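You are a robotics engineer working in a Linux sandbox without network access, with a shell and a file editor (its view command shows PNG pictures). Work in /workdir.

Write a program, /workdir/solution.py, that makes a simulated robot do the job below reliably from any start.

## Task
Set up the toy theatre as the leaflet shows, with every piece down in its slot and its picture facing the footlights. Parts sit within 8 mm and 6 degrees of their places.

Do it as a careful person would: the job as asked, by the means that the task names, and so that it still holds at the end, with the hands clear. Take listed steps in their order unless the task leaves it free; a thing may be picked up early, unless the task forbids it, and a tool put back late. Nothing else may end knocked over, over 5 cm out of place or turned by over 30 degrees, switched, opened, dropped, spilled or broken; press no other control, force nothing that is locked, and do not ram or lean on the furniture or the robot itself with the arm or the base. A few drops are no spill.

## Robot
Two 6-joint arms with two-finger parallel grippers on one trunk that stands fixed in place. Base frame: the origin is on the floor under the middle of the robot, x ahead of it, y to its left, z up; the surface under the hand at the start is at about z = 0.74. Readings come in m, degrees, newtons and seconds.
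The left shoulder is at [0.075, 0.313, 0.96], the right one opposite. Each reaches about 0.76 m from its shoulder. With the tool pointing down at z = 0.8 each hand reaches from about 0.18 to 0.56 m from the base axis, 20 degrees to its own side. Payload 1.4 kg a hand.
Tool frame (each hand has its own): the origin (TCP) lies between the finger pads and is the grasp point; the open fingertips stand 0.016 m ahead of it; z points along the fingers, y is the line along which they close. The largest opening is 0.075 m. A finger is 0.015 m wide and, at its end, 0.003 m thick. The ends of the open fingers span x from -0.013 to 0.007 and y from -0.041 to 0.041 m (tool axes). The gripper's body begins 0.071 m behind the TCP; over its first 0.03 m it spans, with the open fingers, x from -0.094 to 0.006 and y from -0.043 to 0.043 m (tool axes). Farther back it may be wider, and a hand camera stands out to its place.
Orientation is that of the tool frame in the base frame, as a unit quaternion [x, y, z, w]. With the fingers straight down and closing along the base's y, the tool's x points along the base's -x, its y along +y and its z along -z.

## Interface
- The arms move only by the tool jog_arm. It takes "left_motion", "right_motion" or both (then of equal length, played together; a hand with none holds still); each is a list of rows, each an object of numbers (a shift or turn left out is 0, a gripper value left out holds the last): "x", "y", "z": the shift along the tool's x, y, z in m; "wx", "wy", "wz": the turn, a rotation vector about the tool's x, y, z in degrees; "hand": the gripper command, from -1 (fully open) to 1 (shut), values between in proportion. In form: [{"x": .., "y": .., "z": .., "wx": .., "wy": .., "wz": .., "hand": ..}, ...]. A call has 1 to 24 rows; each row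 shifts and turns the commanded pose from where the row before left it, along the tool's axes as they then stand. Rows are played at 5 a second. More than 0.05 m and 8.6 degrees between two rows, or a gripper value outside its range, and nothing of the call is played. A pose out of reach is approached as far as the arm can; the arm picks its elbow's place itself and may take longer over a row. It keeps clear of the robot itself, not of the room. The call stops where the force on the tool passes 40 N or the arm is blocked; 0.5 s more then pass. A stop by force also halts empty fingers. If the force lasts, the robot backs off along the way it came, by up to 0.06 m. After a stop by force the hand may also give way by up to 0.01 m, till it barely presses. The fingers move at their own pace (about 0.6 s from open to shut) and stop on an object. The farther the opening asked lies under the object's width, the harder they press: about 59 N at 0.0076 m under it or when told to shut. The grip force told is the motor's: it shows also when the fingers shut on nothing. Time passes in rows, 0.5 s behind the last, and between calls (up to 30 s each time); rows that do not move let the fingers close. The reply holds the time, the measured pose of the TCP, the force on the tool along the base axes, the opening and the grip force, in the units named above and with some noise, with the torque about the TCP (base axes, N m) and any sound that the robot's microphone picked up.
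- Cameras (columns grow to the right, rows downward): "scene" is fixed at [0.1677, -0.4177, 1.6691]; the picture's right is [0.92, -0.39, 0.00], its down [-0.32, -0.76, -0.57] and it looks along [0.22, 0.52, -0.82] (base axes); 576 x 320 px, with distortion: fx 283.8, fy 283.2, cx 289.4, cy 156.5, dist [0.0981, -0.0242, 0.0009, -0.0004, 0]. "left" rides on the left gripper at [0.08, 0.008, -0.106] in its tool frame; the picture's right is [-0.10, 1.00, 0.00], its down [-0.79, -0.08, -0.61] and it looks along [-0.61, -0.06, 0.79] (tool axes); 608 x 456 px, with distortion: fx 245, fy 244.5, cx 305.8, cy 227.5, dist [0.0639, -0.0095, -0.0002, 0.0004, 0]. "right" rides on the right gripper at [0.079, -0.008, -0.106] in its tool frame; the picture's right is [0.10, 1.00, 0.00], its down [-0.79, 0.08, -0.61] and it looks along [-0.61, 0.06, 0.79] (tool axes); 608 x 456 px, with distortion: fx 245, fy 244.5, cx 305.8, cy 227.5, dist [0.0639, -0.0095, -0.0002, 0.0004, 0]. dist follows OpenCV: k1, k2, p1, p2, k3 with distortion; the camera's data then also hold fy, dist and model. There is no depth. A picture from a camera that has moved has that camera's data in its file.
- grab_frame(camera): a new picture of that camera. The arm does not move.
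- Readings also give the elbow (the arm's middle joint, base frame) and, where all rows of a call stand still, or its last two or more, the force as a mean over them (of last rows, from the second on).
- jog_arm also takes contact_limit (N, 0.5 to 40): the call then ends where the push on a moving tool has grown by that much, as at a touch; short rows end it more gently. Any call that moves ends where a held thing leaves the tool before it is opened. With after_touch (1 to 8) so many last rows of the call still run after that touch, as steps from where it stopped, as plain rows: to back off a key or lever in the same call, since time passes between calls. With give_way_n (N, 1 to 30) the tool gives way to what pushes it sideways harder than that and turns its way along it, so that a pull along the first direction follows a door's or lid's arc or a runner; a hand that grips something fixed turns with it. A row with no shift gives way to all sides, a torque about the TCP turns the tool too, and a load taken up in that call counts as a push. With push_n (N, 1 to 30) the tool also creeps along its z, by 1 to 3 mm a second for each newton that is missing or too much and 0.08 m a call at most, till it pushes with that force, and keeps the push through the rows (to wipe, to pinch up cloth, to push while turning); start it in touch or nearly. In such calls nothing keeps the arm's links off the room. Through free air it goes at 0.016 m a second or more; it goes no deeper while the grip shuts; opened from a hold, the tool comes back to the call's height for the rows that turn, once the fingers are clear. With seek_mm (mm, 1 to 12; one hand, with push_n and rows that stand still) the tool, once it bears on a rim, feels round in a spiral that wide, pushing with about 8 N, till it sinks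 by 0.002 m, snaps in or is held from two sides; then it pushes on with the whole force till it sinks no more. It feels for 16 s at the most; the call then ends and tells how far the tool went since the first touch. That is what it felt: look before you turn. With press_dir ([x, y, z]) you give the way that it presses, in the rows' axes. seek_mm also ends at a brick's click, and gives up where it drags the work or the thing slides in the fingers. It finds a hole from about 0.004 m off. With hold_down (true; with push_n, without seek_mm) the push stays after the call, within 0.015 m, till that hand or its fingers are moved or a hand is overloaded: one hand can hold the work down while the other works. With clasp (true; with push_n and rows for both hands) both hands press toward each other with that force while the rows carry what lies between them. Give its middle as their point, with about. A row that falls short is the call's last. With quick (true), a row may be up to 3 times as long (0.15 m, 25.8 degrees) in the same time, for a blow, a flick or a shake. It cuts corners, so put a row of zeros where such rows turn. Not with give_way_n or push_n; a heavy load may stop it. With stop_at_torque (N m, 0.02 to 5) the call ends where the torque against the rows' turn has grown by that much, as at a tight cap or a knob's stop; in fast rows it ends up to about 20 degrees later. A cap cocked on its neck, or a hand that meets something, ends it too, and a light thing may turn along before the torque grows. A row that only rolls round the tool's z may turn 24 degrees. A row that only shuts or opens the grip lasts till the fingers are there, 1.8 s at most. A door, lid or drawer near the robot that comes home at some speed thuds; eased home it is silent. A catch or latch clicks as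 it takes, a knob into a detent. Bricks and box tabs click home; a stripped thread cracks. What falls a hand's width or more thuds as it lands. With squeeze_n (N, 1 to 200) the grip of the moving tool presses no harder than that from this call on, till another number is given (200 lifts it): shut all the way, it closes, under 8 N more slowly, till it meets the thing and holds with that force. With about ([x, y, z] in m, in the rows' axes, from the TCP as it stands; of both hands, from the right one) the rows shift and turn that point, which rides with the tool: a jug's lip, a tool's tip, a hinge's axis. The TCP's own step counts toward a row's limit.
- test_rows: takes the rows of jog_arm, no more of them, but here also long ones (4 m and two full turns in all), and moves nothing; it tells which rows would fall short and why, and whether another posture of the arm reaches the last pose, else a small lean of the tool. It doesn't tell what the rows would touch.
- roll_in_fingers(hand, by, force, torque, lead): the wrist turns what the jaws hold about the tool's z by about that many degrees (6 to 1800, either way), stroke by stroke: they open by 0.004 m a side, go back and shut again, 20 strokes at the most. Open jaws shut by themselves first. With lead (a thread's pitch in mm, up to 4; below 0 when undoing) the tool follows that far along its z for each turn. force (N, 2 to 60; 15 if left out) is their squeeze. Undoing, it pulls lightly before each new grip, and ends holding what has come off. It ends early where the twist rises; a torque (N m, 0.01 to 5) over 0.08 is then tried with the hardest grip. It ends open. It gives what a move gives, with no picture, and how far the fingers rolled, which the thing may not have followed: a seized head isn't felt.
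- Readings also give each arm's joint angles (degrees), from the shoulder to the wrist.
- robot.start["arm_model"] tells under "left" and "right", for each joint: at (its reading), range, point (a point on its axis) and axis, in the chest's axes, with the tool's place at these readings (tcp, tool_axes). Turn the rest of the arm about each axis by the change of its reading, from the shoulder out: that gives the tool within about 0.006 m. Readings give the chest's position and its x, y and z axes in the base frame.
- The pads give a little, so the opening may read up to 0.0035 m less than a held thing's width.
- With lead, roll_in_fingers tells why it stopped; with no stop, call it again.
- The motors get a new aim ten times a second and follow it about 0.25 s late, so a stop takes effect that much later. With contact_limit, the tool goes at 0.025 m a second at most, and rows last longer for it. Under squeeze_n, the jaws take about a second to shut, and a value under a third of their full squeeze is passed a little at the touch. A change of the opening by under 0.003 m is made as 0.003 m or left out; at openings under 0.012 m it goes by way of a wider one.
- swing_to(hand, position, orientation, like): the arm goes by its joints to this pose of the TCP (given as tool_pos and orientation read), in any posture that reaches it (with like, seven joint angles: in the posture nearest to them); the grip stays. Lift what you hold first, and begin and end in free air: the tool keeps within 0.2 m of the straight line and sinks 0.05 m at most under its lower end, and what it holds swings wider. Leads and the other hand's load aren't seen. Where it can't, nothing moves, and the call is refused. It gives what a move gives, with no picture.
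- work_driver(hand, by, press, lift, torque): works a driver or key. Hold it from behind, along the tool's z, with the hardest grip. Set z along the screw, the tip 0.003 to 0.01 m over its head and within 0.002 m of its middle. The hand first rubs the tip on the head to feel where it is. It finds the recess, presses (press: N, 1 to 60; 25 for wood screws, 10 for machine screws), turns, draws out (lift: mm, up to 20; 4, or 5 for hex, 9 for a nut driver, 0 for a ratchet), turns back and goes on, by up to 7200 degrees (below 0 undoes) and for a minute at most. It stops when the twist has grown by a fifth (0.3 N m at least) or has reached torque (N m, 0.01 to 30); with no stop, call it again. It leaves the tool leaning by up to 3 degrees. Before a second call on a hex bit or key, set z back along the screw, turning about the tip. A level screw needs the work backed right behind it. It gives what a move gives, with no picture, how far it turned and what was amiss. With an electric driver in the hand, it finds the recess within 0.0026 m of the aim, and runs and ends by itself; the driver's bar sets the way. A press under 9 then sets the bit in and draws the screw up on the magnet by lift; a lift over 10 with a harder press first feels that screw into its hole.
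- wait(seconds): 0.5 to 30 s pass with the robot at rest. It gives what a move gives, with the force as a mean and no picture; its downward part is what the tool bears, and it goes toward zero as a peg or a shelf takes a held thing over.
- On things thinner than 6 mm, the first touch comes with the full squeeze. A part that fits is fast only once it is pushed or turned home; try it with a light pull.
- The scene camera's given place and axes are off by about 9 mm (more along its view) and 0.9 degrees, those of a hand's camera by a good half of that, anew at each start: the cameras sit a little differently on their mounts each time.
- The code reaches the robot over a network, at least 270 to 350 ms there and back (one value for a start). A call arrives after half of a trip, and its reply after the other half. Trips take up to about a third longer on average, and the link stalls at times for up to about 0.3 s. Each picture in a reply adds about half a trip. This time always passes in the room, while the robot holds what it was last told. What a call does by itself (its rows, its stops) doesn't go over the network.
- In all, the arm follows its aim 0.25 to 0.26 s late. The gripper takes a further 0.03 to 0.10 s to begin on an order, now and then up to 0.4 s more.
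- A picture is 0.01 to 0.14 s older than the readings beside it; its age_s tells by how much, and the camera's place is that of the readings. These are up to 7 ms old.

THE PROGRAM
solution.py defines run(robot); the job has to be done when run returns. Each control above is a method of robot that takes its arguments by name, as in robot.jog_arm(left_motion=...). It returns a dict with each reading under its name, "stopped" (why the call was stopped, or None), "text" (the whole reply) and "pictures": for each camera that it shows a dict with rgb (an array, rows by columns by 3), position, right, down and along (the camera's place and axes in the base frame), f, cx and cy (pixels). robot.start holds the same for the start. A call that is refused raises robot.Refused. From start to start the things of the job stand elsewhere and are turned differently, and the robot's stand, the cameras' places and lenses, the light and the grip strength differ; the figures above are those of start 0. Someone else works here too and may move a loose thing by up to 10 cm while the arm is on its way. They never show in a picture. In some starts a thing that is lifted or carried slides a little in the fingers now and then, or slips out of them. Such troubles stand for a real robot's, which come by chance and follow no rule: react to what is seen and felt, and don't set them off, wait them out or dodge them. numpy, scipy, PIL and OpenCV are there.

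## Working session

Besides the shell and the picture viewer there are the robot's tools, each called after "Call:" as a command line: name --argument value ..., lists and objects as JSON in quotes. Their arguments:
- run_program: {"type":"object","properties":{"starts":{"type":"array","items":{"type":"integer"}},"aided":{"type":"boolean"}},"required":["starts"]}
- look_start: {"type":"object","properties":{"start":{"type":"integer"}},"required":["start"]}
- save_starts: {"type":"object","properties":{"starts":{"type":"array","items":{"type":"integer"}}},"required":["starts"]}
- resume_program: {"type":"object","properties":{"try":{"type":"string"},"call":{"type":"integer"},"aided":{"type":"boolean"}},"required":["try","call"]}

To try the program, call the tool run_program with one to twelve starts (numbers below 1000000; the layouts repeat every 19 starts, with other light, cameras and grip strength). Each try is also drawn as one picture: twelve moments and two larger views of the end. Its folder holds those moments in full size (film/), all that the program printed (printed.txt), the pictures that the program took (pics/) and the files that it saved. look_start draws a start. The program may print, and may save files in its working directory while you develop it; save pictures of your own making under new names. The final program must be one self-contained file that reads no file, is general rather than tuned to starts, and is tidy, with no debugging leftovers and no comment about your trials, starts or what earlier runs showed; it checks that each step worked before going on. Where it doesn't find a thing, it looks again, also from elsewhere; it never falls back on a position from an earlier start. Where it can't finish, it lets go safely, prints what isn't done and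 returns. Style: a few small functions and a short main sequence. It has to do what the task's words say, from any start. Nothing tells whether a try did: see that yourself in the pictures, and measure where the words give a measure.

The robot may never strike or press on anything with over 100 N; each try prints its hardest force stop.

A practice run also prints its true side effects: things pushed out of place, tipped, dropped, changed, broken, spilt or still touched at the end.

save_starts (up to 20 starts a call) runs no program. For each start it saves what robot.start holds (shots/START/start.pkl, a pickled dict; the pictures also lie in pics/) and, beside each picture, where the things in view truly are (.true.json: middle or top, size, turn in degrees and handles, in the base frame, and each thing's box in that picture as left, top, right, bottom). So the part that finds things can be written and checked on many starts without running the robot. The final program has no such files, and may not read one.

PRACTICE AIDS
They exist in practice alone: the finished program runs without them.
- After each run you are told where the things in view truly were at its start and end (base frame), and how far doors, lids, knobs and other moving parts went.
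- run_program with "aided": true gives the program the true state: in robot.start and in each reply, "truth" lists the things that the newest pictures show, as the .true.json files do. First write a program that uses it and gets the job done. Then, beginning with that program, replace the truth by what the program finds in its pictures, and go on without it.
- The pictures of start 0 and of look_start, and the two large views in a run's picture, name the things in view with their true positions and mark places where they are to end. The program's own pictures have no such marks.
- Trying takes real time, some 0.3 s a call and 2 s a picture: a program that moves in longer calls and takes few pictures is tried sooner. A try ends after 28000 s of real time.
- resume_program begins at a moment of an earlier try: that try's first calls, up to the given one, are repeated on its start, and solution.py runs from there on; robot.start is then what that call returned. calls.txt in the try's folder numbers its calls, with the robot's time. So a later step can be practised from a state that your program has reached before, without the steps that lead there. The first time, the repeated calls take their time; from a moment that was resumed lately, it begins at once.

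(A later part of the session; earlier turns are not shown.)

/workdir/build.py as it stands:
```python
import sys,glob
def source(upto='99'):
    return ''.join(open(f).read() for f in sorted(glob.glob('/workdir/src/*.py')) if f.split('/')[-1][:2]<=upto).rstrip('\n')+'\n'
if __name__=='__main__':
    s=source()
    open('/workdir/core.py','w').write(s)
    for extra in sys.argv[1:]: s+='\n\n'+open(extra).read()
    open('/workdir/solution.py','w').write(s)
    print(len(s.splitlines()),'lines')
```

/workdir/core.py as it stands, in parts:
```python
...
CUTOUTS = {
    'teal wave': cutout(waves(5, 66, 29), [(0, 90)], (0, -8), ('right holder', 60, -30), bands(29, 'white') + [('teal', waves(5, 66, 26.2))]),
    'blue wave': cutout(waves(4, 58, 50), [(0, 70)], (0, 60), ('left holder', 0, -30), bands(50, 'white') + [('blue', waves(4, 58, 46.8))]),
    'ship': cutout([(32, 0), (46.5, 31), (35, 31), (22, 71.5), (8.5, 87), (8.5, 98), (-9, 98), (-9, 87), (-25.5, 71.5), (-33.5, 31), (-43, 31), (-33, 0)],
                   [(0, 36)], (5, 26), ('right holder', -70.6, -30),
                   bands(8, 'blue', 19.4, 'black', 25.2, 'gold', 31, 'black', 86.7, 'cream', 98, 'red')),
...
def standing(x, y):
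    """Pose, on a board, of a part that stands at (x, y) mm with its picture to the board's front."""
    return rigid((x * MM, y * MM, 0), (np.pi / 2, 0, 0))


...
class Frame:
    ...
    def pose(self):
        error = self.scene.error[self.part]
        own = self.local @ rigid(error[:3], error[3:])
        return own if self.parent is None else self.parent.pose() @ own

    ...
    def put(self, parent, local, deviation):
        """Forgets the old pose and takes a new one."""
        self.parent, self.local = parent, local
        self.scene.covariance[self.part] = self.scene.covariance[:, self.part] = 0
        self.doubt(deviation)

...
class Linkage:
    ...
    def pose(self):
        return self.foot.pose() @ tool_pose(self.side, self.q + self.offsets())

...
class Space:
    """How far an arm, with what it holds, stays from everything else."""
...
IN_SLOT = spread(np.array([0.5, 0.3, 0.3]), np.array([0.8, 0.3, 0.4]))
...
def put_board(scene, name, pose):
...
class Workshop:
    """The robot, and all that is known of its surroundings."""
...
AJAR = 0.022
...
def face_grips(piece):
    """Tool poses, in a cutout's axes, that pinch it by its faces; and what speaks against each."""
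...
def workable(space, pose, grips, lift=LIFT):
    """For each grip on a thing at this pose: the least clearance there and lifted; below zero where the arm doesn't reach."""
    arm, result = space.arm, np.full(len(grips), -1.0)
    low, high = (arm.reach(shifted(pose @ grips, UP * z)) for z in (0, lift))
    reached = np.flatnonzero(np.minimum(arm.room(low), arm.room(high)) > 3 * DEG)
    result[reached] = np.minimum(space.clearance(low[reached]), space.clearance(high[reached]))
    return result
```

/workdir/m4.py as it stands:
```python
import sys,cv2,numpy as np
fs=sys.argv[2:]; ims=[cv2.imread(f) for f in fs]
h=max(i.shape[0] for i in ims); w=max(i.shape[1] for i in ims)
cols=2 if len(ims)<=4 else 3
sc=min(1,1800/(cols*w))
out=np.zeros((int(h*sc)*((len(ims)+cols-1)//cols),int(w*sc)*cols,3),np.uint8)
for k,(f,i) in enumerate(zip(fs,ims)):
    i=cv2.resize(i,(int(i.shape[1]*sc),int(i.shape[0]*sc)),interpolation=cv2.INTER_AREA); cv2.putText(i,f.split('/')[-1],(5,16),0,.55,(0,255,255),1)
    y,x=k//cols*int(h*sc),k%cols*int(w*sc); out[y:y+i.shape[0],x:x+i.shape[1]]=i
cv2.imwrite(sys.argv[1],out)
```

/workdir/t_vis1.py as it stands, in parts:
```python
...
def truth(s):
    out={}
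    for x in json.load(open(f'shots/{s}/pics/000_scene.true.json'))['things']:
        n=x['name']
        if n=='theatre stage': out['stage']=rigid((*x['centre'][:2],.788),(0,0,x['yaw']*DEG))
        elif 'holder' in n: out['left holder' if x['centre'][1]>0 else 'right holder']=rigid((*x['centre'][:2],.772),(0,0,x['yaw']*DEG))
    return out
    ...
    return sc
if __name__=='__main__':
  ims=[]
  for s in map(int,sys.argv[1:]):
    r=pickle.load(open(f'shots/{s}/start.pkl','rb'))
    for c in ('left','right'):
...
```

```bash
cd /workdir && cat > t_feas.py <<'E'
from t_vis1 import *
class R:
    Refused=Exception
def shop_for(s):
    r=R(); r.start=pickle.load(open(f'shots/{s}/start.pkl','rb')); shop=Workshop(r)
    for n,T in truth(s).items(): put_board(shop.scene,n,T)
    return shop
if __name__=='__main__':
  GR={n:face_grips(p) for n,p in CUTOUTS.items()}
  print({n:len(g[0]) for n,g in GR.items()})
  for s in map(int,sys.argv[1:]):
    shop=shop_for(s); out=[]
    for n,p in CUTOUTS.items():
        th=shop.things[n]; seat=shop.things['stage'].pose()@standing(*p.seat); G,f=GR[n]; row=''
        for side,arm in shop.arms.items():
            sp=Space(arm,None,AJAR,without=[th]); a=workable(sp,th.pose(),G)>.003; b=workable(sp,seat,G)>.003
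            row+=f' {side[0]}{a.sum()}/{b.sum()}/{(a&b).sum()}'
        out.append(n[:5]+row)
        th.put(shop.things['stage'],standing(*p.seat),IN_SLOT)
    print(s,' | '.join(out))
E
python3 t_feas.py $(seq 0 18)
```

```text
{'teal wave': 3, 'blue wave': 1500, 'ship': 2002, 'castle': 3125, 'lighthouse': 1787, 'tree': 3041, 'cliff': 3171, 'sky': 2146, 'arch': 4033}
0 teal  l0/0/0 r1/0/0 | blue  l718/468/464 r0/320/0 | ship l402/529/0 r1102/264/254 | castl l220/762/220 r0/1334/0 | light l0/65/0 r990/0/0 | tree l1617/637/596 r0/738/0 | cliff l362/441/0 r1116/67/0 | sky l729/450/347 r0/601/0 | arch l147/678/0 r1383/149/0
1 teal  l0/1/0 r1/0/0 | blue  l505/734/167 r0/0/0 | ship l359/942/355 r1191/65/26 | castl l120/251/0 r0/152/0 | light l0/111/0 r927/0/0 | tree l670/745/0 r0/2/0 | cliff l375/1477/272 r1140/115/5 | sky l262/0/0 r0/32/0 | arch l65/1573/62 r380/532/6
2 teal  l0/0/0 r0/1/0 | blue  l1284/230/208 r1/596/1 | ship l0/277/0 r1177/762/515 | castl l1335/47/1 r0/823/0 | light l0/415/0 r624/0/0 | tree l1198/396/254 r23/1457/23 | cliff l0/1387/0 r998/442/294 | sky l4/320/0 r12/272/0 | arch l0/1184/0 r0/1556/0
3 teal  l0/0/0 r1/0/0 | blue  l1088/418/275 r0/18/0 | ship l263/440/263 r1151/119/0 | castl l0/274/0 r0/0/0 | light l0/394/0 r934/161/0 | tree l0/389/0 r0/241/0 | cliff l309/675/309 r1065/529/59 | sky l0/401/0 r0/107/0 | arch l277/691/266 r2/612/0
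4 teal  l0/1/0 r0/0/0 | blue  l927/845/343 r0/266/0 | ship l129/945/129 r1557/364/233 | castl l421/286/0 r0/248/0 | light l0/1031/0 r379/0/0 | tree l1694/610/105 r122/710/122 | cliff l208/1213/151 r1360/329/64 | sky l665/495/2 r0/161/0 | arch l3/1644/3 r0/774/0
5 teal  l0/0/0 r0/1/0 | blue  l1222/321/260 r1/574/1 | ship l161/392/157 r1513/750/487 | castl l1421/178/60 r0/1441/0 | light l0/341/0 r521/0/0 | tree l1382/476/309 r65/557/0 | cliff l213/1264/213 r1283/419/142 | sky l866/527/98 r9/401/0 | arch l8/1175/8 r1338/1529/151
6 teal  l0/0/0 r0/0/0 | blue  l1157/411/170 r9/464/9 | ship l47/449/47 r1490/503/318 | castl l805/202/0 r0/781/0 | light l0/375/0 r300/0/0 | tree l1442/506/171 r177/1440/168 | cliff l7/1255/7 r1149/450/131 | sky l876/583/3 r54/280/27 | arch l0/1323/0 r0/1449/0
7 teal  l0/0/0 r0/1/0 | blue  l1246/7/0 r0/141/0 | ship l0/138/0 r1531/543/272 | castl l488/0/0 r0/8/0 | light l0/1/0 r309/0/0 | tree l940/255/0 r116/596/3 | cliff l0/834/0 r1146/344/38 | sky l0/111/0 r25/0/0 | arch l0/773/0 r6/1426/0
8 teal  l0/0/0 r1/0/0 | blue  l986/351/351 r0/150/0 | ship l287/436/0 r1074/162/159 | castl l379/681/294 r0/455/0 | light l0/0/0 r1031/0/0 | tree l1766/717/674 r0/334/0 | cliff l315/357/0 r1032/0/0 | sky l572/354/262 r0/295/0 | arch l36/703/0 r490/303/0
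9 teal  l0/2/0 r1/0/0 | blue  l1270/677/550 r0/165/0 | ship l0/774/0 r1003/275/273 | castl l1055/199/8 r0/737/0 | light l0/462/0 r1037/0/0 | tree l1541/545/326 r0/1062/0 | cliff l0/1465/0 r953/286/203 | sky l271/479/0 r0/220/0 | arch l0/1582/0 r96/1066/76
10 teal  l0/0/0 r1/0/0 | blue  l1183/581/388 r0/190/0 | ship l328/594/328 r964/232/0 | castl l529/490/104 r0/36/0 | light l0/342/0 r1036/495/32 | tree l1181/550/159 r0/366/0 | cliff l187/787/95 r973/1020/71 | sky l0/475/0 r0/195/0 | arch l55/973/54 r530/909/0
11 teal  l0/0/0 r1/0/0 | blue  l1193/431/364 r52/282/0 | ship l178/409/174 r1543/356/293 | castl l1460/278/160 r0/144/0 | light l0/400/0 r470/319/89 | tree l1396/318/162 r202/405/0 | cliff l238/977/238 r1682/689/503 | sky l1002/461/256 r52/306/0 | arch l99/876/92 r1356/741/389
12 teal  l0/1/0 r1/0/0 | blue  l925/798/368 r0/60/0 | ship l0/967/0 r474/175/175 | castl l392/315/0 r0/437/0 | light l0/845/0 r896/0/0 | tree l1712/568/73 r24/568/24 | cliff l0/950/0 r556/197/182 | sky l646/59/0 r0/157/0 | arch l0/1593/0 r170/653/12
13 teal  l0/0/0 r0/0/0 | blue  l1185/299/237 r119/652/119 | ship l58/458/58 r1478/691/441 | castl l1245/256/15 r0/617/0 | light l0/144/0 r401/76/0 | tree l1411/520/303 r351/1436/351 | cliff l148/871/148 r1390/560/253 | sky l988/538/153 r154/328/9 | arch l0/853/0 r953/1566/144
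14 teal  l0/0/0 r1/0/0 | blue  l1011/448/441 r0/449/0 | ship l145/523/0 r1446/443/359 | castl l243/638/102 r0/1176/0 | light l0/38/0 r618/35/24 | tree l1412/640/477 r0/1115/0 | cliff l217/454/0 r1335/214/32 | sky l0/373/0 r0/574/0 | arch l4/718/0 r0/744/0
15 teal  l0/3/0 r1/0/0 | blue  l1120/1180/830 r0/117/0 | ship l342/1284/342 r692/225/225 | castl l622/791/238 r0/246/0 | light l0/719/0 r1025/0/0 | tree l1628/1212/540 r0/579/0 | cliff l159/1708/56 r777/177/157 | sky l389/195/0 r0/30/0 | arch l40/1669/5 r1641/652/457
16 teal  l0/2/0 r1/0/0 | blue  l1253/641/548 r0/212/0 | ship l237/697/234 r1501/294/191 | castl l1253/210/40 r0/1092/0 | light l0/460/0 r708/0/0 | tree l1459/548/365 r0/253/0 | cliff l307/1453/293 r1274/304/105 | sky l633/541/13 r0/324/0 | arch l24/1587/24 r1392/1151/118
17 teal  l0/2/0 r1/0/0 | blue  l1287/531/431 r0/138/0 | ship l0/752/0 r912/231/231 | castl l431/106/0 r0/482/0 | light l0/281/0 r1040/0/0 | tree l520/478/108 r0/1087/0 | cliff l0/1794/0 r897/244/197 | sky l0/169/0 r0/133/0 | arch l0/1545/0 r51/1070/51
18 teal  l0/2/0 r1/0/0 | blue  l1045/854/460 r0/233/0 | ship l208/992/208 r1319/338/262 | castl l583/421/0 r0/195/0 | light l0/573/0 r717/0/0 | tree l1385/669/247 r26/692/26 | cliff l0/1457/0 r1086/313/150 | sky l858/745/50 r4/163/0 | arch l1/1635/1 r0/755/0
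```

Call:
run_program --starts '[13]'

```text
start 13: the program ran to its end; ended at 359 s after 117 calls; force stops 0; side effects: theatre front is still touched; picture: runs/008_start13/film.png
truly, at the start (base frame, m): theatre stage middle [0.347, -0.036, 0.764], turned -89.0 degrees; blue wave cutout middle [0.285, 0.284, 0.786], turned -97.0 degrees; ship cutout middle [0.349, -0.308, 0.81], turned -79.0 degrees; teal wave cutout middle [0.373, -0.434, 0.775], turned -79.0 degrees; lighthouse cutout middle [0.432, -0.423, 0.829], turned -79.0 degrees; castle cutout middle [0.352, 0.336, 0.826], turned -97.0 degrees; tree cutout middle [0.337, 0.217, 0.834], turned -97.0 degrees; cliff cutout middle [0.409, -0.305, 0.832], turned -79.0 degrees; sky backdrop middle [0.404, 0.269, 0.841], turned -97.0 degrees; theatre arch middle [0.48, -0.353, 0.858], turned -79.0 degrees; brass footlight middle [0.203, 0.364, 0.76], turned 157.0 degrees; brass footlight middle [0.217, -0.355, 0.76], turned 63.0 degrees; scenery holder middle [0.315, 0.28, 0.756], turned -97.0 degrees; scenery holder middle [0.391, -0.37, 0.756], turned -79.0 degrees; leaflet middle [0.651, -0.099, 0.873], turned -92.0 degrees
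truly, at the end (base frame, m): theatre stage middle [0.347, -0.036, 0.764], turned -89.0 degrees; blue wave cutout middle [0.285, 0.284, 0.786], turned -97.0 degrees; ship cutout middle [0.349, -0.308, 0.81], turned -79.0 degrees; teal wave cutout middle [0.373, -0.434, 0.775], turned -79.0 degrees; lighthouse cutout middle [0.432, -0.423, 0.829], turned -79.0 degrees; castle cutout middle [0.352, 0.336, 0.826], turned -97.0 degrees; tree cutout middle [0.337, 0.217, 0.834], turned -97.0 degrees; cliff cutout middle [0.309, 0.063, 0.848], turned -90.0 degrees; sky backdrop middle [0.44, -0.035, 0.857], turned -89.0 degrees; theatre arch middle [0.274, -0.039, 0.91], turned -89.0 degrees; brass footlight middle [0.203, 0.364, 0.76], turned 157.0 degrees; brass footlight middle [0.217, -0.355, 0.76], turned 63.0 degrees; leaflet middle [0.651, -0.099, 0.873], turned -92.0 degrees; scenery holder middle [0.391, -0.37, 0.756], turned -79.0 degrees; scenery holder middle [0.315, 0.28, 0.756], turned -97.0 degrees
^^^^^^^^^^^^^^^^^^^^^^^
  File "solution.py", line 1022, in travel
    arm.follow(np.array([np.interp(rows, time, np.r_[arm.q[j], path[:, j]]) for j in range(6)]).T)
    ~~~~~~~~~~^^^^^^^^^^^^^^^^^^^^^^^^^^^^^^^^^^^^^^^^^^^^^^^^^^^^^^^^^^^^^^^^^^^^^^^^^^^^^^^^^^^^
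  File "solution.py", line 835, in follow
    self.jog(rows[first:first + 24], **options)
    ~~~~~~~~^^^^^^^^^^^^^^^^^^^^^^^^^^^^^^^^^^^
  File "solution.py", line 820, in jog
    raise Trouble(f'the {self.side} arm was stopped: {self.reading["stopped"] or "out of reach"}')
<run_path>.Trouble: the left arm was stopped: out of reach

calls 118 real 372 cpu 28
```

```bash
cd /workdir && grep -v "look " runs/008_start13/dev.txt | cut -c1-260 | head -130; python3 -c "
import pickle
L=pickle.load(open('runs/008_start13/log.pkl','rb'))
print(L[-1][2]['text'])"
```

```text
[6 17s] left [ 0.34  0.03  0.28  3.11 -0.78 -2.86] [ 7.4  4.5 -1.1 -0.  -0.1  0. ]
[12 28s] right [-0.02 -0.    0.36  3.01  1.18 -0.61] [11.9  1.4 -2.   0.  -0.2  0. ]
[12 28s] cliff grip [ -8. 132.   0.] [-0.17 -0.98  0.  ] 0.02151021600280431 242
[16 39s] at grip [-1.   2.6  2.1 -0.2  0.   0.9]
[17 39s] seen [-0.4  3.2  1.7 -0.1  0.1  0.9]
[18 41s] shut 0.0041 [-0.9  1.4  2.   0.3 -0.2  0.6]
[19 41s] seen [-0.8  1.1  2.4  0.4 -0.1  0.6]
[20 44s] lift [-0.1  0.6  0.5  0.2  0.1 -0.2] [-0.4, -0.3, -2.2]
[21 45s] lift [ 0.4  1.7  0.3 -0.1 -0.   0. ] [0.9, 0.1, -3.0]
[22 47s] lift [ 0.4  2.   0.4 -0.2 -0.   0.1] [-0.5, 0.9, -2.2]
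[25 54s] above [ 5.9 12.2 -2.4  0.1 -0.2  1.1]
[28 65s] observed [ 5.9 12.5 -2.6  0.1 -0.1  1.1]
[29 68s] low [ 0.9  2.9  1.   0.1  0.1 -0. ]
[30 68s] seen [2.1 1.8 0.9 0.2 0.1 0.1]
[31 68s] observed [2.3 1.9 0.9 0.2 0.1 0.1]
[32 88s] seek [ -3.3 -23.1  -4.   -0.6   0.4  -2. ] [-0.2, 3.8, 12.9] ['the right tool went since the first touch: [0.0033, -0.0005, 0.0]']
[33 88s] observed [ -1.2 -24.1  -3.3  -0.7   0.4  -1.5]
[34 92s] out [ -0.9 -18.1  -3.8  -1.8   0.3  -1. ] [-4.0, -4.6, -2.8]
[35 94s] up [ -1.9 -10.7  -2.2  -0.8   0.4   0.5]
[36 97s] low [ 0.5  1.6 -7.8  1.2 -0.2 -0.3]
[37 97s] seen [ 0.8 -0.2 -7.4  1.4 -0.3 -0.2]
[38 97s] observed [ 1.6  0.5 -7.   1.4 -0.3 -0.1]
[39 117s] seek [-1.4 -0.8 -6.4  3.2 -0.3 -1.8] [-2.9, -4.6, 7.2] ['the right tool went since the first touch: [-0.0038, -0.0021, -0.0002]']
[40 117s] observed [ 1.9 -0.2 -7.3  3.3 -0.4 -1.4]
[41 119s] out [ 3.2 11.7 -2.9  2.5 -0.8 -0.9] [-4.0, -7.3, -2.9]
[42 121s] up [ 0.8 18.9  7.8 -0.9 -0.5  0.3]
[43 123s] low [-1.1  3.4 -1.5 -0.2 -0.2  0.3]
[44 123s] seen [-2.   1.   0.  -0.1  0.1  0.4]
[45 123s] observed [-1.3  1.7  0.3 -0.1  0.1  0.4]
[46 144s] seek [ -5.5 -22.7   1.3   1.3   0.7  -1.6] [0.9, -1.0, 9.0] ['the right tool went since the first touch: [-0.0028, -0.0027, -0.0005]']
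[47 144s] observed [ -1.8 -25.2   2.7   1.    0.6  -0.9]
[48 147s] out [-2.3 11.9  1.8  1.2  0.4 -1.1] [-4.7, -6.8, -3.8]
[49 149s] up [-0.5 18.5 -0.4  0.4 -0.1 -0.2]
[51 163s] seek [ -4.3 -20.8  -0.8  -0.1  -0.3   0.8]
[57 181s] sky grip [  0. 148.   0.] [ 0.5  -0.87  0.  ] 0.04000000000000001 136
[61 191s] at grip [-1.  -1.4  0.8  0.2 -0.2 -0.5]
[62 191s] seen [-0.4 -1.5  0.9 -0.  -0.1 -0.4]
[63 193s] shut 0.0045 [-0.8 -0.6  0.8 -0.1 -0.1 -0.2]
[64 193s] seen [-0.6 -0.9  0.8 -0.2 -0.  -0.2]
[65 195s] lift [ 2.6 -0.   2.3  0.1 -0.1 -0.2] [1.6, 0.3, -3.1]
[66 197s] lift [ 2.   0.1  1.4  0.1 -0.   0.1] [4.7, -0.3, -1.2]
[67 199s] lift [ 1.5 -1.1  2.3  0.2 -0.1 -0.1] [-0.2, 0.0, -2.2]
[70 205s] above [-8.3  7.6  3.5 -0.8 -0.2 -1.1]
[73 213s] observed [-7.6  7.3  3.5 -0.8 -0.4 -1. ]
[74 216s] low [-1.2  1.5  1.1 -0.4  0.4 -0.1]
[75 216s] seen [-2.8  0.5  2.2 -0.4  0.4 -0.3]
[76 216s] observed [-2.8  0.4  2.  -0.5  0.3 -0.3]
[77 236s] seek [18.3 -3.7 -5.3  0.4  0.9  6.6] [-1.0, 0.5, 11.1] ['the left tool went since the first touch: [0.0032, -0.0056, -0.0035]']
[78 236s] observed [18.3 -3.7 -5.3  0.4  0.9  6.6]
[79 238s] out [18.2 -2.8 -5.4  0.1  0.9  6.4] [-8.2, 3.4, 1.4]
[80 241s] up [ 14.5 -11.   -4.    0.   -0.6   0.6]
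[81 243s] low [-13.8   6.1  -4.    0.8   1.3  -2. ]
[82 243s] seen [-13.2   4.1  -0.3   0.5   1.1  -2.1]
[83 243s] observed [-13.2   4.   -0.3   0.5   1.1  -2.1]
[84 263s] seek [-9.1  2.6  0.7  2.4  2.6 -1.4] [1.9, -0.7, 9.6] ['the left tool went since the first touch: [-0.0056, -0.0019, -0.0005]']
[85 263s] observed [-9.1  2.6  0.7  2.4  2.6 -1.4]
[86 265s] out [-24.   17.6  11.8   0.9   2.5  -3.2] [-6.4, 4.4, -3.4]
[87 268s] up [-20.3  18.8   8.5  -1.2   0.2  -2.4]
[88 270s] low [ 0.8  5.6 -5.6  0.3  0.   0. ]
[89 270s] seen [-3.5  3.2 -5.5  0.3  0.4 -0.4]
[90 270s] observed [-3.5  3.2 -5.5  0.3  0.4 -0.4]
[91 290s] seek [ 18.4  -2.7 -14.9   1.1  -0.4   4.8] [0.2, 2.8, 12.7] ['the left tool went since the first touch: [0.0072, -0.0055, -0.0029]']
[92 290s] observed [ 18.4  -2.7 -14.9   1.1  -0.4   4.8]
[93 292s] out [ 19.9   1.3 -14.3   0.8  -0.3   4.1] [-5.9, 4.9, -2.5]
[94 294s] up [ 6.2  6.7 -3.9  0.6  0.2 -0.4]
[96 310s] seek [ 15.6 -15.   -1.1   1.   -0.2   1.6]
[102 326s] arch grip [ 16. 176.   0.] [ 0. -1.  0.] 0.04000000000000001 162
[106 334s] at grip [ 0.1 -0.1 -2.1  0.3 -0.   0.1]
[107 334s] seen [ 0.2  0.8 -0.8  0.2 -0.2  0.2]
[108 337s] shut 0.0043 [-0.1  0.9 -1.2  0.  -0.1  0.1]
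[109 337s] seen [ 0.2  0.9 -0.9  0.1 -0.1  0.2]
[110 339s] lift [ 0.4  0.8  6.2 -0.1 -0.1  0. ] [-1.7, -1.0, -2.4]
[111 341s] lift [ 0.7 -0.1  2.7 -0.2 -0.   0.1] [-4.3, 0.2, -2.7]
[112 342s] lift [ 0.5 -0.4  2.3 -0.1  0.   0.1] [-3.9, 0.4, -2.4]
[116 353s] above [ 0.7 15.9  0.7 -0.3  0.4 -0.6]
[117 358s] Traceback (most recent call last):
  File "solution.py", line 1196, in run
    try: body(rec)
         ~~~~^^^^^
  File "solution.py", line 1238, in body
    shop.go(other, view_at(other, Space(other, arm), thing.pose()[:3, 3], unit(thing.pose()[:3, 2] + 0.5 * UP), 0.2))
    ~~~~~~~^^^^^^^^^^^^^^^^^^^^^^^^^^^^^^^^^^^^^^^^^^^^^^^^^^^^^^^^^^^^^^^^^^^^^^^^^^^^^^^^^^^^^^^^^^^^^^^^^^^^^^^^^^
  File "solution.py", line 1116, in go
    travel(arm, self.other(arm), q, **space_options)
    ~~~~~~^^^^^^^^^^^^^^^^^^^^^^^^^^^^^^^^^^^^^^^^^^
  File "solution.py", line 1022, in travel
    arm.follow(np.array([np.interp(rows, time, np.r_[arm.q[j], path[:, j]]) for j in range(6)]).T)
    ~~~~~~~~~~^^^^^^^^^^^^^^^^^^^^^^^^^^^^^^^^^^^^^^^^^^^^^^^^^^^^^^^^^^^^^^^^^^^^^^^^^^^^^^^^^^^^
  File "solution.py", line 835, in follow
    self.jog(rows[first:first + 24], **options)
    ~~~~~~~~^^^^^^^^^^^^^^^^^^^^^^^^^^^^^^^^^^^
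  File "solution.py", line 820, in jog
    raise Trouble(f'the {self.side} arm was stopped: {self.reading["stopped"] or "out of reach"}')
<run_path>.Trouble: the left arm was stopped: out of reach

time_s: 358.4
left_tool_pos: [0.1582, 0.177, 1.3137]
left_orientation: [0.353, 0.694, -0.259, 0.572]
left_force: [0.7, -0.5, -0.7]
left_moment: [0.02, -0.02, -0.06]
left_finger_gap: 0.0225
left_finger_force: 0.1
left_joint angles: [77.3, -37.9, 0.0, 68.9, 72.5, 115.3, 3.3]
left_elbow: [0.029, 0.4389, 1.1679]
left hand out of reach, approached as far as the arm can: row 15 (row 15: the arm can't take that pose from this posture; short by 0.025 m and 6.0 degrees)
right_tool_pos: [0.2706, -0.0436, 1.0034]
right_orientation: [0.712, -0.702, -0.003, -0.033]
right_force: [-1.7, -3.5, -1.9]
right_moment: [0.03, 0.01, 0.04]
right_finger_gap: 0.0043
right_finger_force: 59.1
right_joint angles: [55.1, 17.8, 0.0, 78.2, 80.2, 90.2, -35.7]
right_elbow: [0.1171, -0.2169, 1.211]
left joints allow a turn about the tool's z of: [0.0, 0.0]
chest position: [-0.0, 0.0, 0.96]
chest axes: [[1.0, 0.0, 0.0], [0.0, 1.0, 0.0], [0.0, 0.0, 1.0]]
head pan, tilt: [-3.2, 61.4]
```

View /workdir/runs/008_start13/film.png

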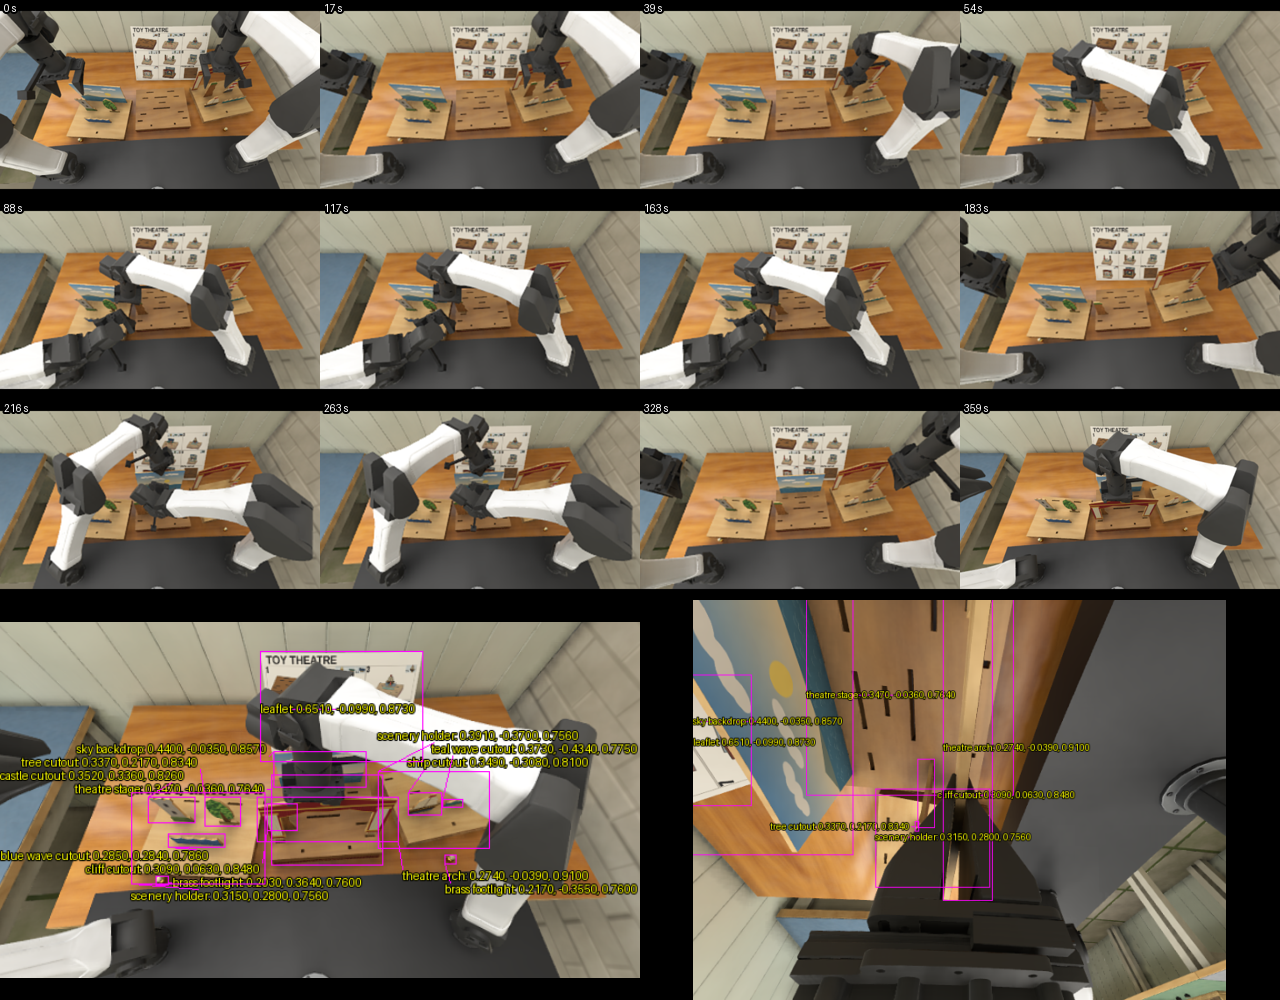

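```bash
cd /workdir && python3 - <<'E'
import pickle,numpy as np
L=pickle.load(open('runs/008_start13/log.pkl','rb'))
for i in (32,39,46,51,77,96):
    print(i,L[i][1].get('press_dir'),[l for l in L[i][2]['text'].split('\n') if not l.startswith(('chest','head','time')) and ('_' not in l[:8] or 'mean' in l)], L[i][2]['stopped'])
E
R=runs/008_start13; grep "look " $R/dev.txt | sed -n '10,45p' | cut -c1-150; python3 m4.py tmp/a.jpg $R/v028_left.jpg $R/v033_left.jpg $R/v073_right.jpg $R/v078_right.jpg
```

```text
32 [0.1759881041188958, 0.00878091676425833, 0.9843531290697536] ['left_mean force: [0.51, -1.04, 0.62]', 'right_mean force: [-0.55, -0.58, 8.82]', "right joints allow a turn about the tool's z of: [150.0, -80.0]", 'the right tool went since the first touch: [0.0033, -0.0005, 0.0]'] None
39 [0.18246674606809332, 0.030306460456225114, 0.9827448321074688] ['left_mean force: [0.34, -0.72, 0.4]', 'right_mean force: [-1.02, -0.88, 9.62]', "right joints allow a turn about the tool's z of: [150.0, -90.0]", 'the right tool went since the first touch: [-0.0038, -0.0021, -0.0002]'] None
46 [0.17413052966131348, 0.004182506528011402, 0.9847136971115075] ['left_mean force: [0.27, -0.5, 0.34]', 'right_mean force: [-0.31, -0.37, 8.83]', "right joints allow a turn about the tool's z of: [150.0, -90.0]", 'the right tool went since the first touch: [-0.0028, -0.0027, -0.0005]'] None
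51 [0.17413052966131348, 0.004182506528011402, 0.9847136971115075] ['left_mean force: [0.2, -0.35, 0.21]', 'right_mean force: [-0.63, -0.68, 8.35]', "right joints allow a turn about the tool's z of: [150.0, -90.0]", 'the right tool went since the first touch: [0.0011, 0.0069, -0.021]', 'stopped in row 4 (right hand): it sank and bears again, or is held from two sides; the commanded pose is now the measured one'] stopped in row 4 (right hand): it sank and bears again, or is held from two sides; the commanded pose is now the measured one
77 [0.4963126822014678, 0.007940954634570715, 0.868107517952399] ['left_mean force: [-0.89, -0.26, 8.48]', 'right_mean force: [0.03, -0.7, 1.13]', "left joints allow a turn about the tool's z of: [70.0, -170.0]", 'the left tool went since the first touch: [0.0032, -0.0056, -0.0035]'] None
96 [0.49417043699446783, -0.006941363120061383, 0.869337331925146] ['left_mean force: [-0.76, 2.14, 8.19]', 'right_mean force: [-0.08, -0.49, 0.57]', "left joints allow a turn about the tool's z of: [70.0, -170.0]", 'the left tool went since the first touch: [0.0014, -0.0107, -0.0197]', 'stopped in row 4 (left hand): it sank and bears again, or is held from two sides; the commanded pose is now the measured one'] stopped in row 4 (left hand): it sank and bears again, or is held from two sides; the commanded pose is now the measured one
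[15 36s] look right right h:0.90/973 stage:0.99/109 leaflet:0.32/97
[17 39s] look right right h:0.82/803 stage:1.00/92 leaflet:0.71/82
[19 41s] look right right h:0.82/829 stage:1.00/101 leaflet:0.77/77
[23 47s] look right right h:0.89/948 stage:0.98/126 leaflet:0.22/37
[25 54s] look right left ho:0.80/358 stage:0.48/260 leaflet:0.59/51
[28 65s] look left left ho:0.85/674 stage:0.90/335 right h:0.93/239 cliff:0.90/141 leaflet:0.71/87
[30 68s] look right left ho:0.79/358 stage:0.47/265 leaflet:0.63/46 cliff:0.60/20
[31 68s] look left left ho:0.85/663 stage:0.88/231 cliff:0.90/139 leaflet:0.50/26
[33 88s] look left left ho:0.85/662 stage:0.87/334 cliff:0.87/130 leaflet:0.78/65 right h:0.94/54
[37 97s] look right left ho:0.80/352 stage:0.46/282 leaflet:0.58/50 cliff:0.12/25
[38 97s] look left left ho:0.85/660 stage:0.85/275 cliff:0.63/150 leaflet:0.40/30
[40 117s] look left left ho:0.86/660 stage:0.86/340 right h:0.94/279 cliff:0.84/142 leaflet:0.74/87
[44 123s] look right left ho:0.80/372 stage:0.43/250 leaflet:0.63/43 cliff:0.59/32
[45 123s] look left left ho:0.85/655 stage:0.87/326 right h:0.92/180 cliff:0.63/153 leaflet:0.78/81
[47 144s] look left left ho:0.85/651 stage:0.87/319 right h:0.94/281 cliff:0.88/128 leaflet:0.77/74
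[54 167s] look left left ho:0.85/654 stage:0.87/508 right h:0.90/144 leaflet:0.72/89
[60 188s] look left left ho:0.98/199 leaflet:0.51/154 stage:0.99/117 right h:0.81/26
[62 191s] look left left ho:0.91/193 leaflet:0.61/137 stage:0.98/89
[64 193s] look left left ho:0.90/188 leaflet:0.60/136 stage:0.94/110 right h:0.31/29
[68 199s] look left left ho:0.96/198 leaflet:0.59/144 stage:0.94/129 right h:0.31/48
[70 205s] look left stage:0.89/296 leaflet:0.77/147 right h:0.97/91
[73 213s] look right right h:0.97/459 stage:0.83/403 sky:0.91/356 leaflet:0.49/91
[75 216s] look left stage:0.87/245 leaflet:0.80/146 right h:0.96/92
[76 216s] look right right h:0.97/457 stage:0.81/376 sky:0.92/365 leaflet:0.52/89
[78 236s] look right right h:0.97/454 stage:0.75/415 sky:0.10/349 leaflet:0.42/89
[82 243s] look left stage:0.79/280 leaflet:0.88/146 right h:0.89/93
[83 243s] look right right h:0.97/455 stage:0.82/434 sky:0.19/377 leaflet:0.48/91
[85 263s] look right right h:0.97/457 stage:0.84/434 sky:0.30/387 leaflet:0.53/87
[89 270s] look left stage:0.71/285 leaflet:0.84/145 right h:0.86/105
[90 270s] look right right h:0.97/453 stage:0.85/434 sky:0.23/354 leaflet:0.53/88
[92 290s] look right right h:0.97/454 stage:0.83/436 sky:0.15/344 leaflet:0.53/92
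[99 314s] look right stage:0.88/741 right h:0.96/454 leaflet:0.66/61
[105 331s] look right right h:0.94/217 leaflet:0.92/93 stage:1.00/45
[107 334s] look right right h:0.88/247 leaflet:0.93/98 stage:1.00/31
[109 337s] look right right h:0.93/227 leaflet:0.96/115 stage:1.00/36
[113 342s] look right right h:0.94/211 leaflet:0.99/111 stage:1.00/39
```

View /workdir/tmp/a.jpg

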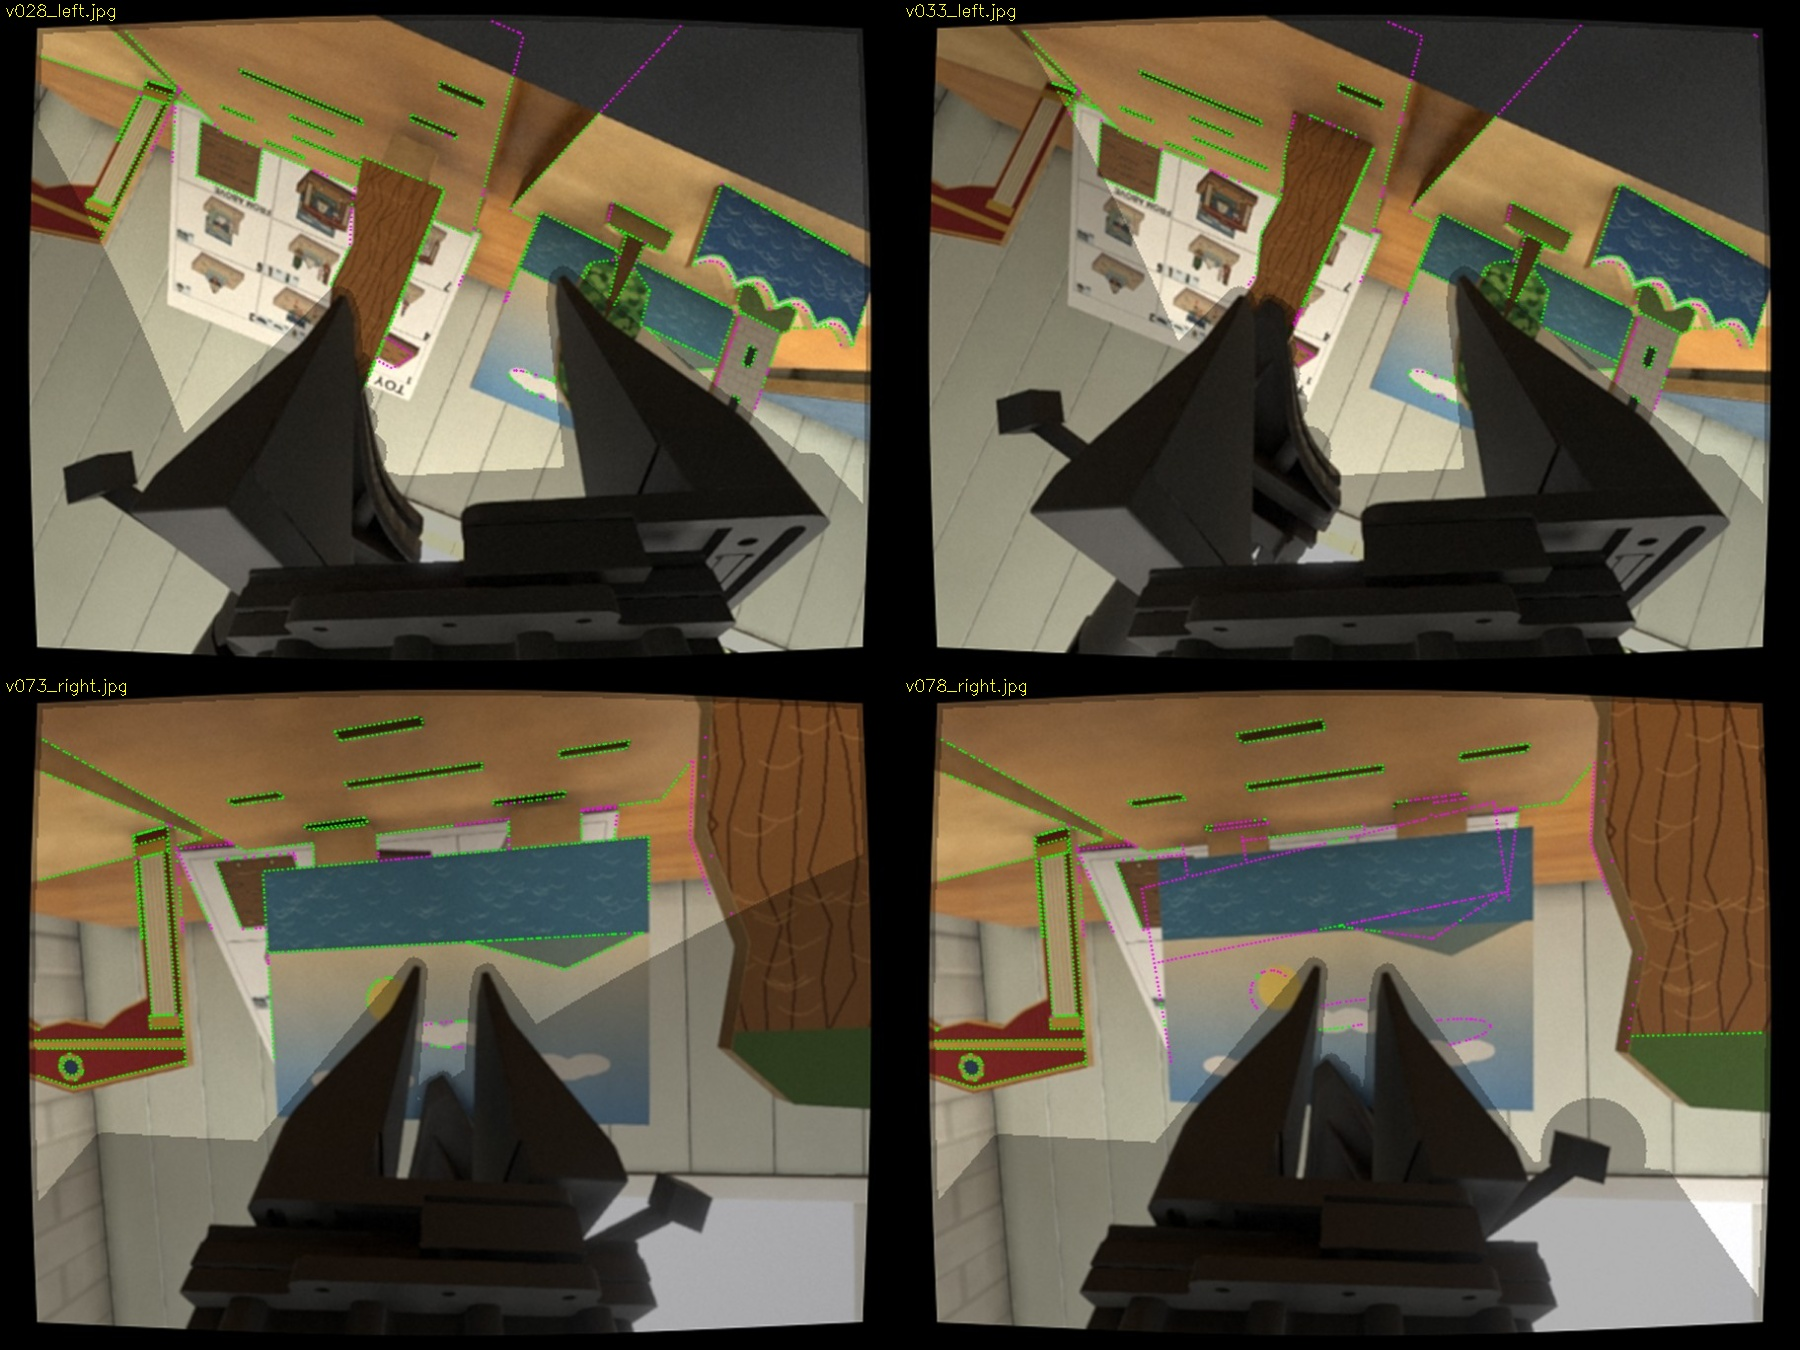

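```bash
cd /workdir && ls runs/008_start13/pics | grep png | tr '\n' ' '; python3 - <<'E'
import cv2,glob,numpy as np,re
fs=sorted(glob.glob('runs/008_start13/pics/*.png'))
left=[f for f in fs if 'left' in f]; right=[f for f in fs if 'right' in f]
a=cv2.imread(left[4]); b=cv2.imread(right[[i for i,f in enumerate(right)][13]])
print(left[4],right[13])
def z(im,x0,x1,y0,y1,s):
    c=cv2.resize(im[y0:y1,x0:x1],None,fx=s,fy=s,interpolation=cv2.INTER_CUBIC).astype(float); c=(c-np.percentile(c,2,axis=(0,1)))/(np.percentile(c,98,axis=(0,1))-np.percentile(c,2,axis=(0,1)))*255
    return np.uint8(np.clip(c,0,255))
cv2.imwrite('tmp/a.png',np.hstack([z(a,240,330,60,130,9),z(b,320,410,55,125,9)]))
E
```

```text
000_left.png 000_right.png 000_scene.png 003_left.png 005_left.png 008_left.png 010_right.png 013_right.png 015_right.png 019_right.png 022_right.png 024_right.png 029_right.png 032_right.png 036_left.png 039_right.png 040_left.png 043_left.png 048_right.png 049_left.png 052_left.png 056_right.png 058_left.png 061_left.png 069_left.png 077_left.png 079_left.png 082_left.png 086_left.png 089_left.png 092_right.png 095_left.png 096_right.png 099_right.png 103_left.png 104_right.png 107_right.png 111_left.png 112_right.png 115_right.png 123_right.png 130_right.png 132_right.png 134_right.png 138_right.png 142_right.png runs/008_start13/pics/036_left.png runs/008_start13/pics/096_right.png
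```

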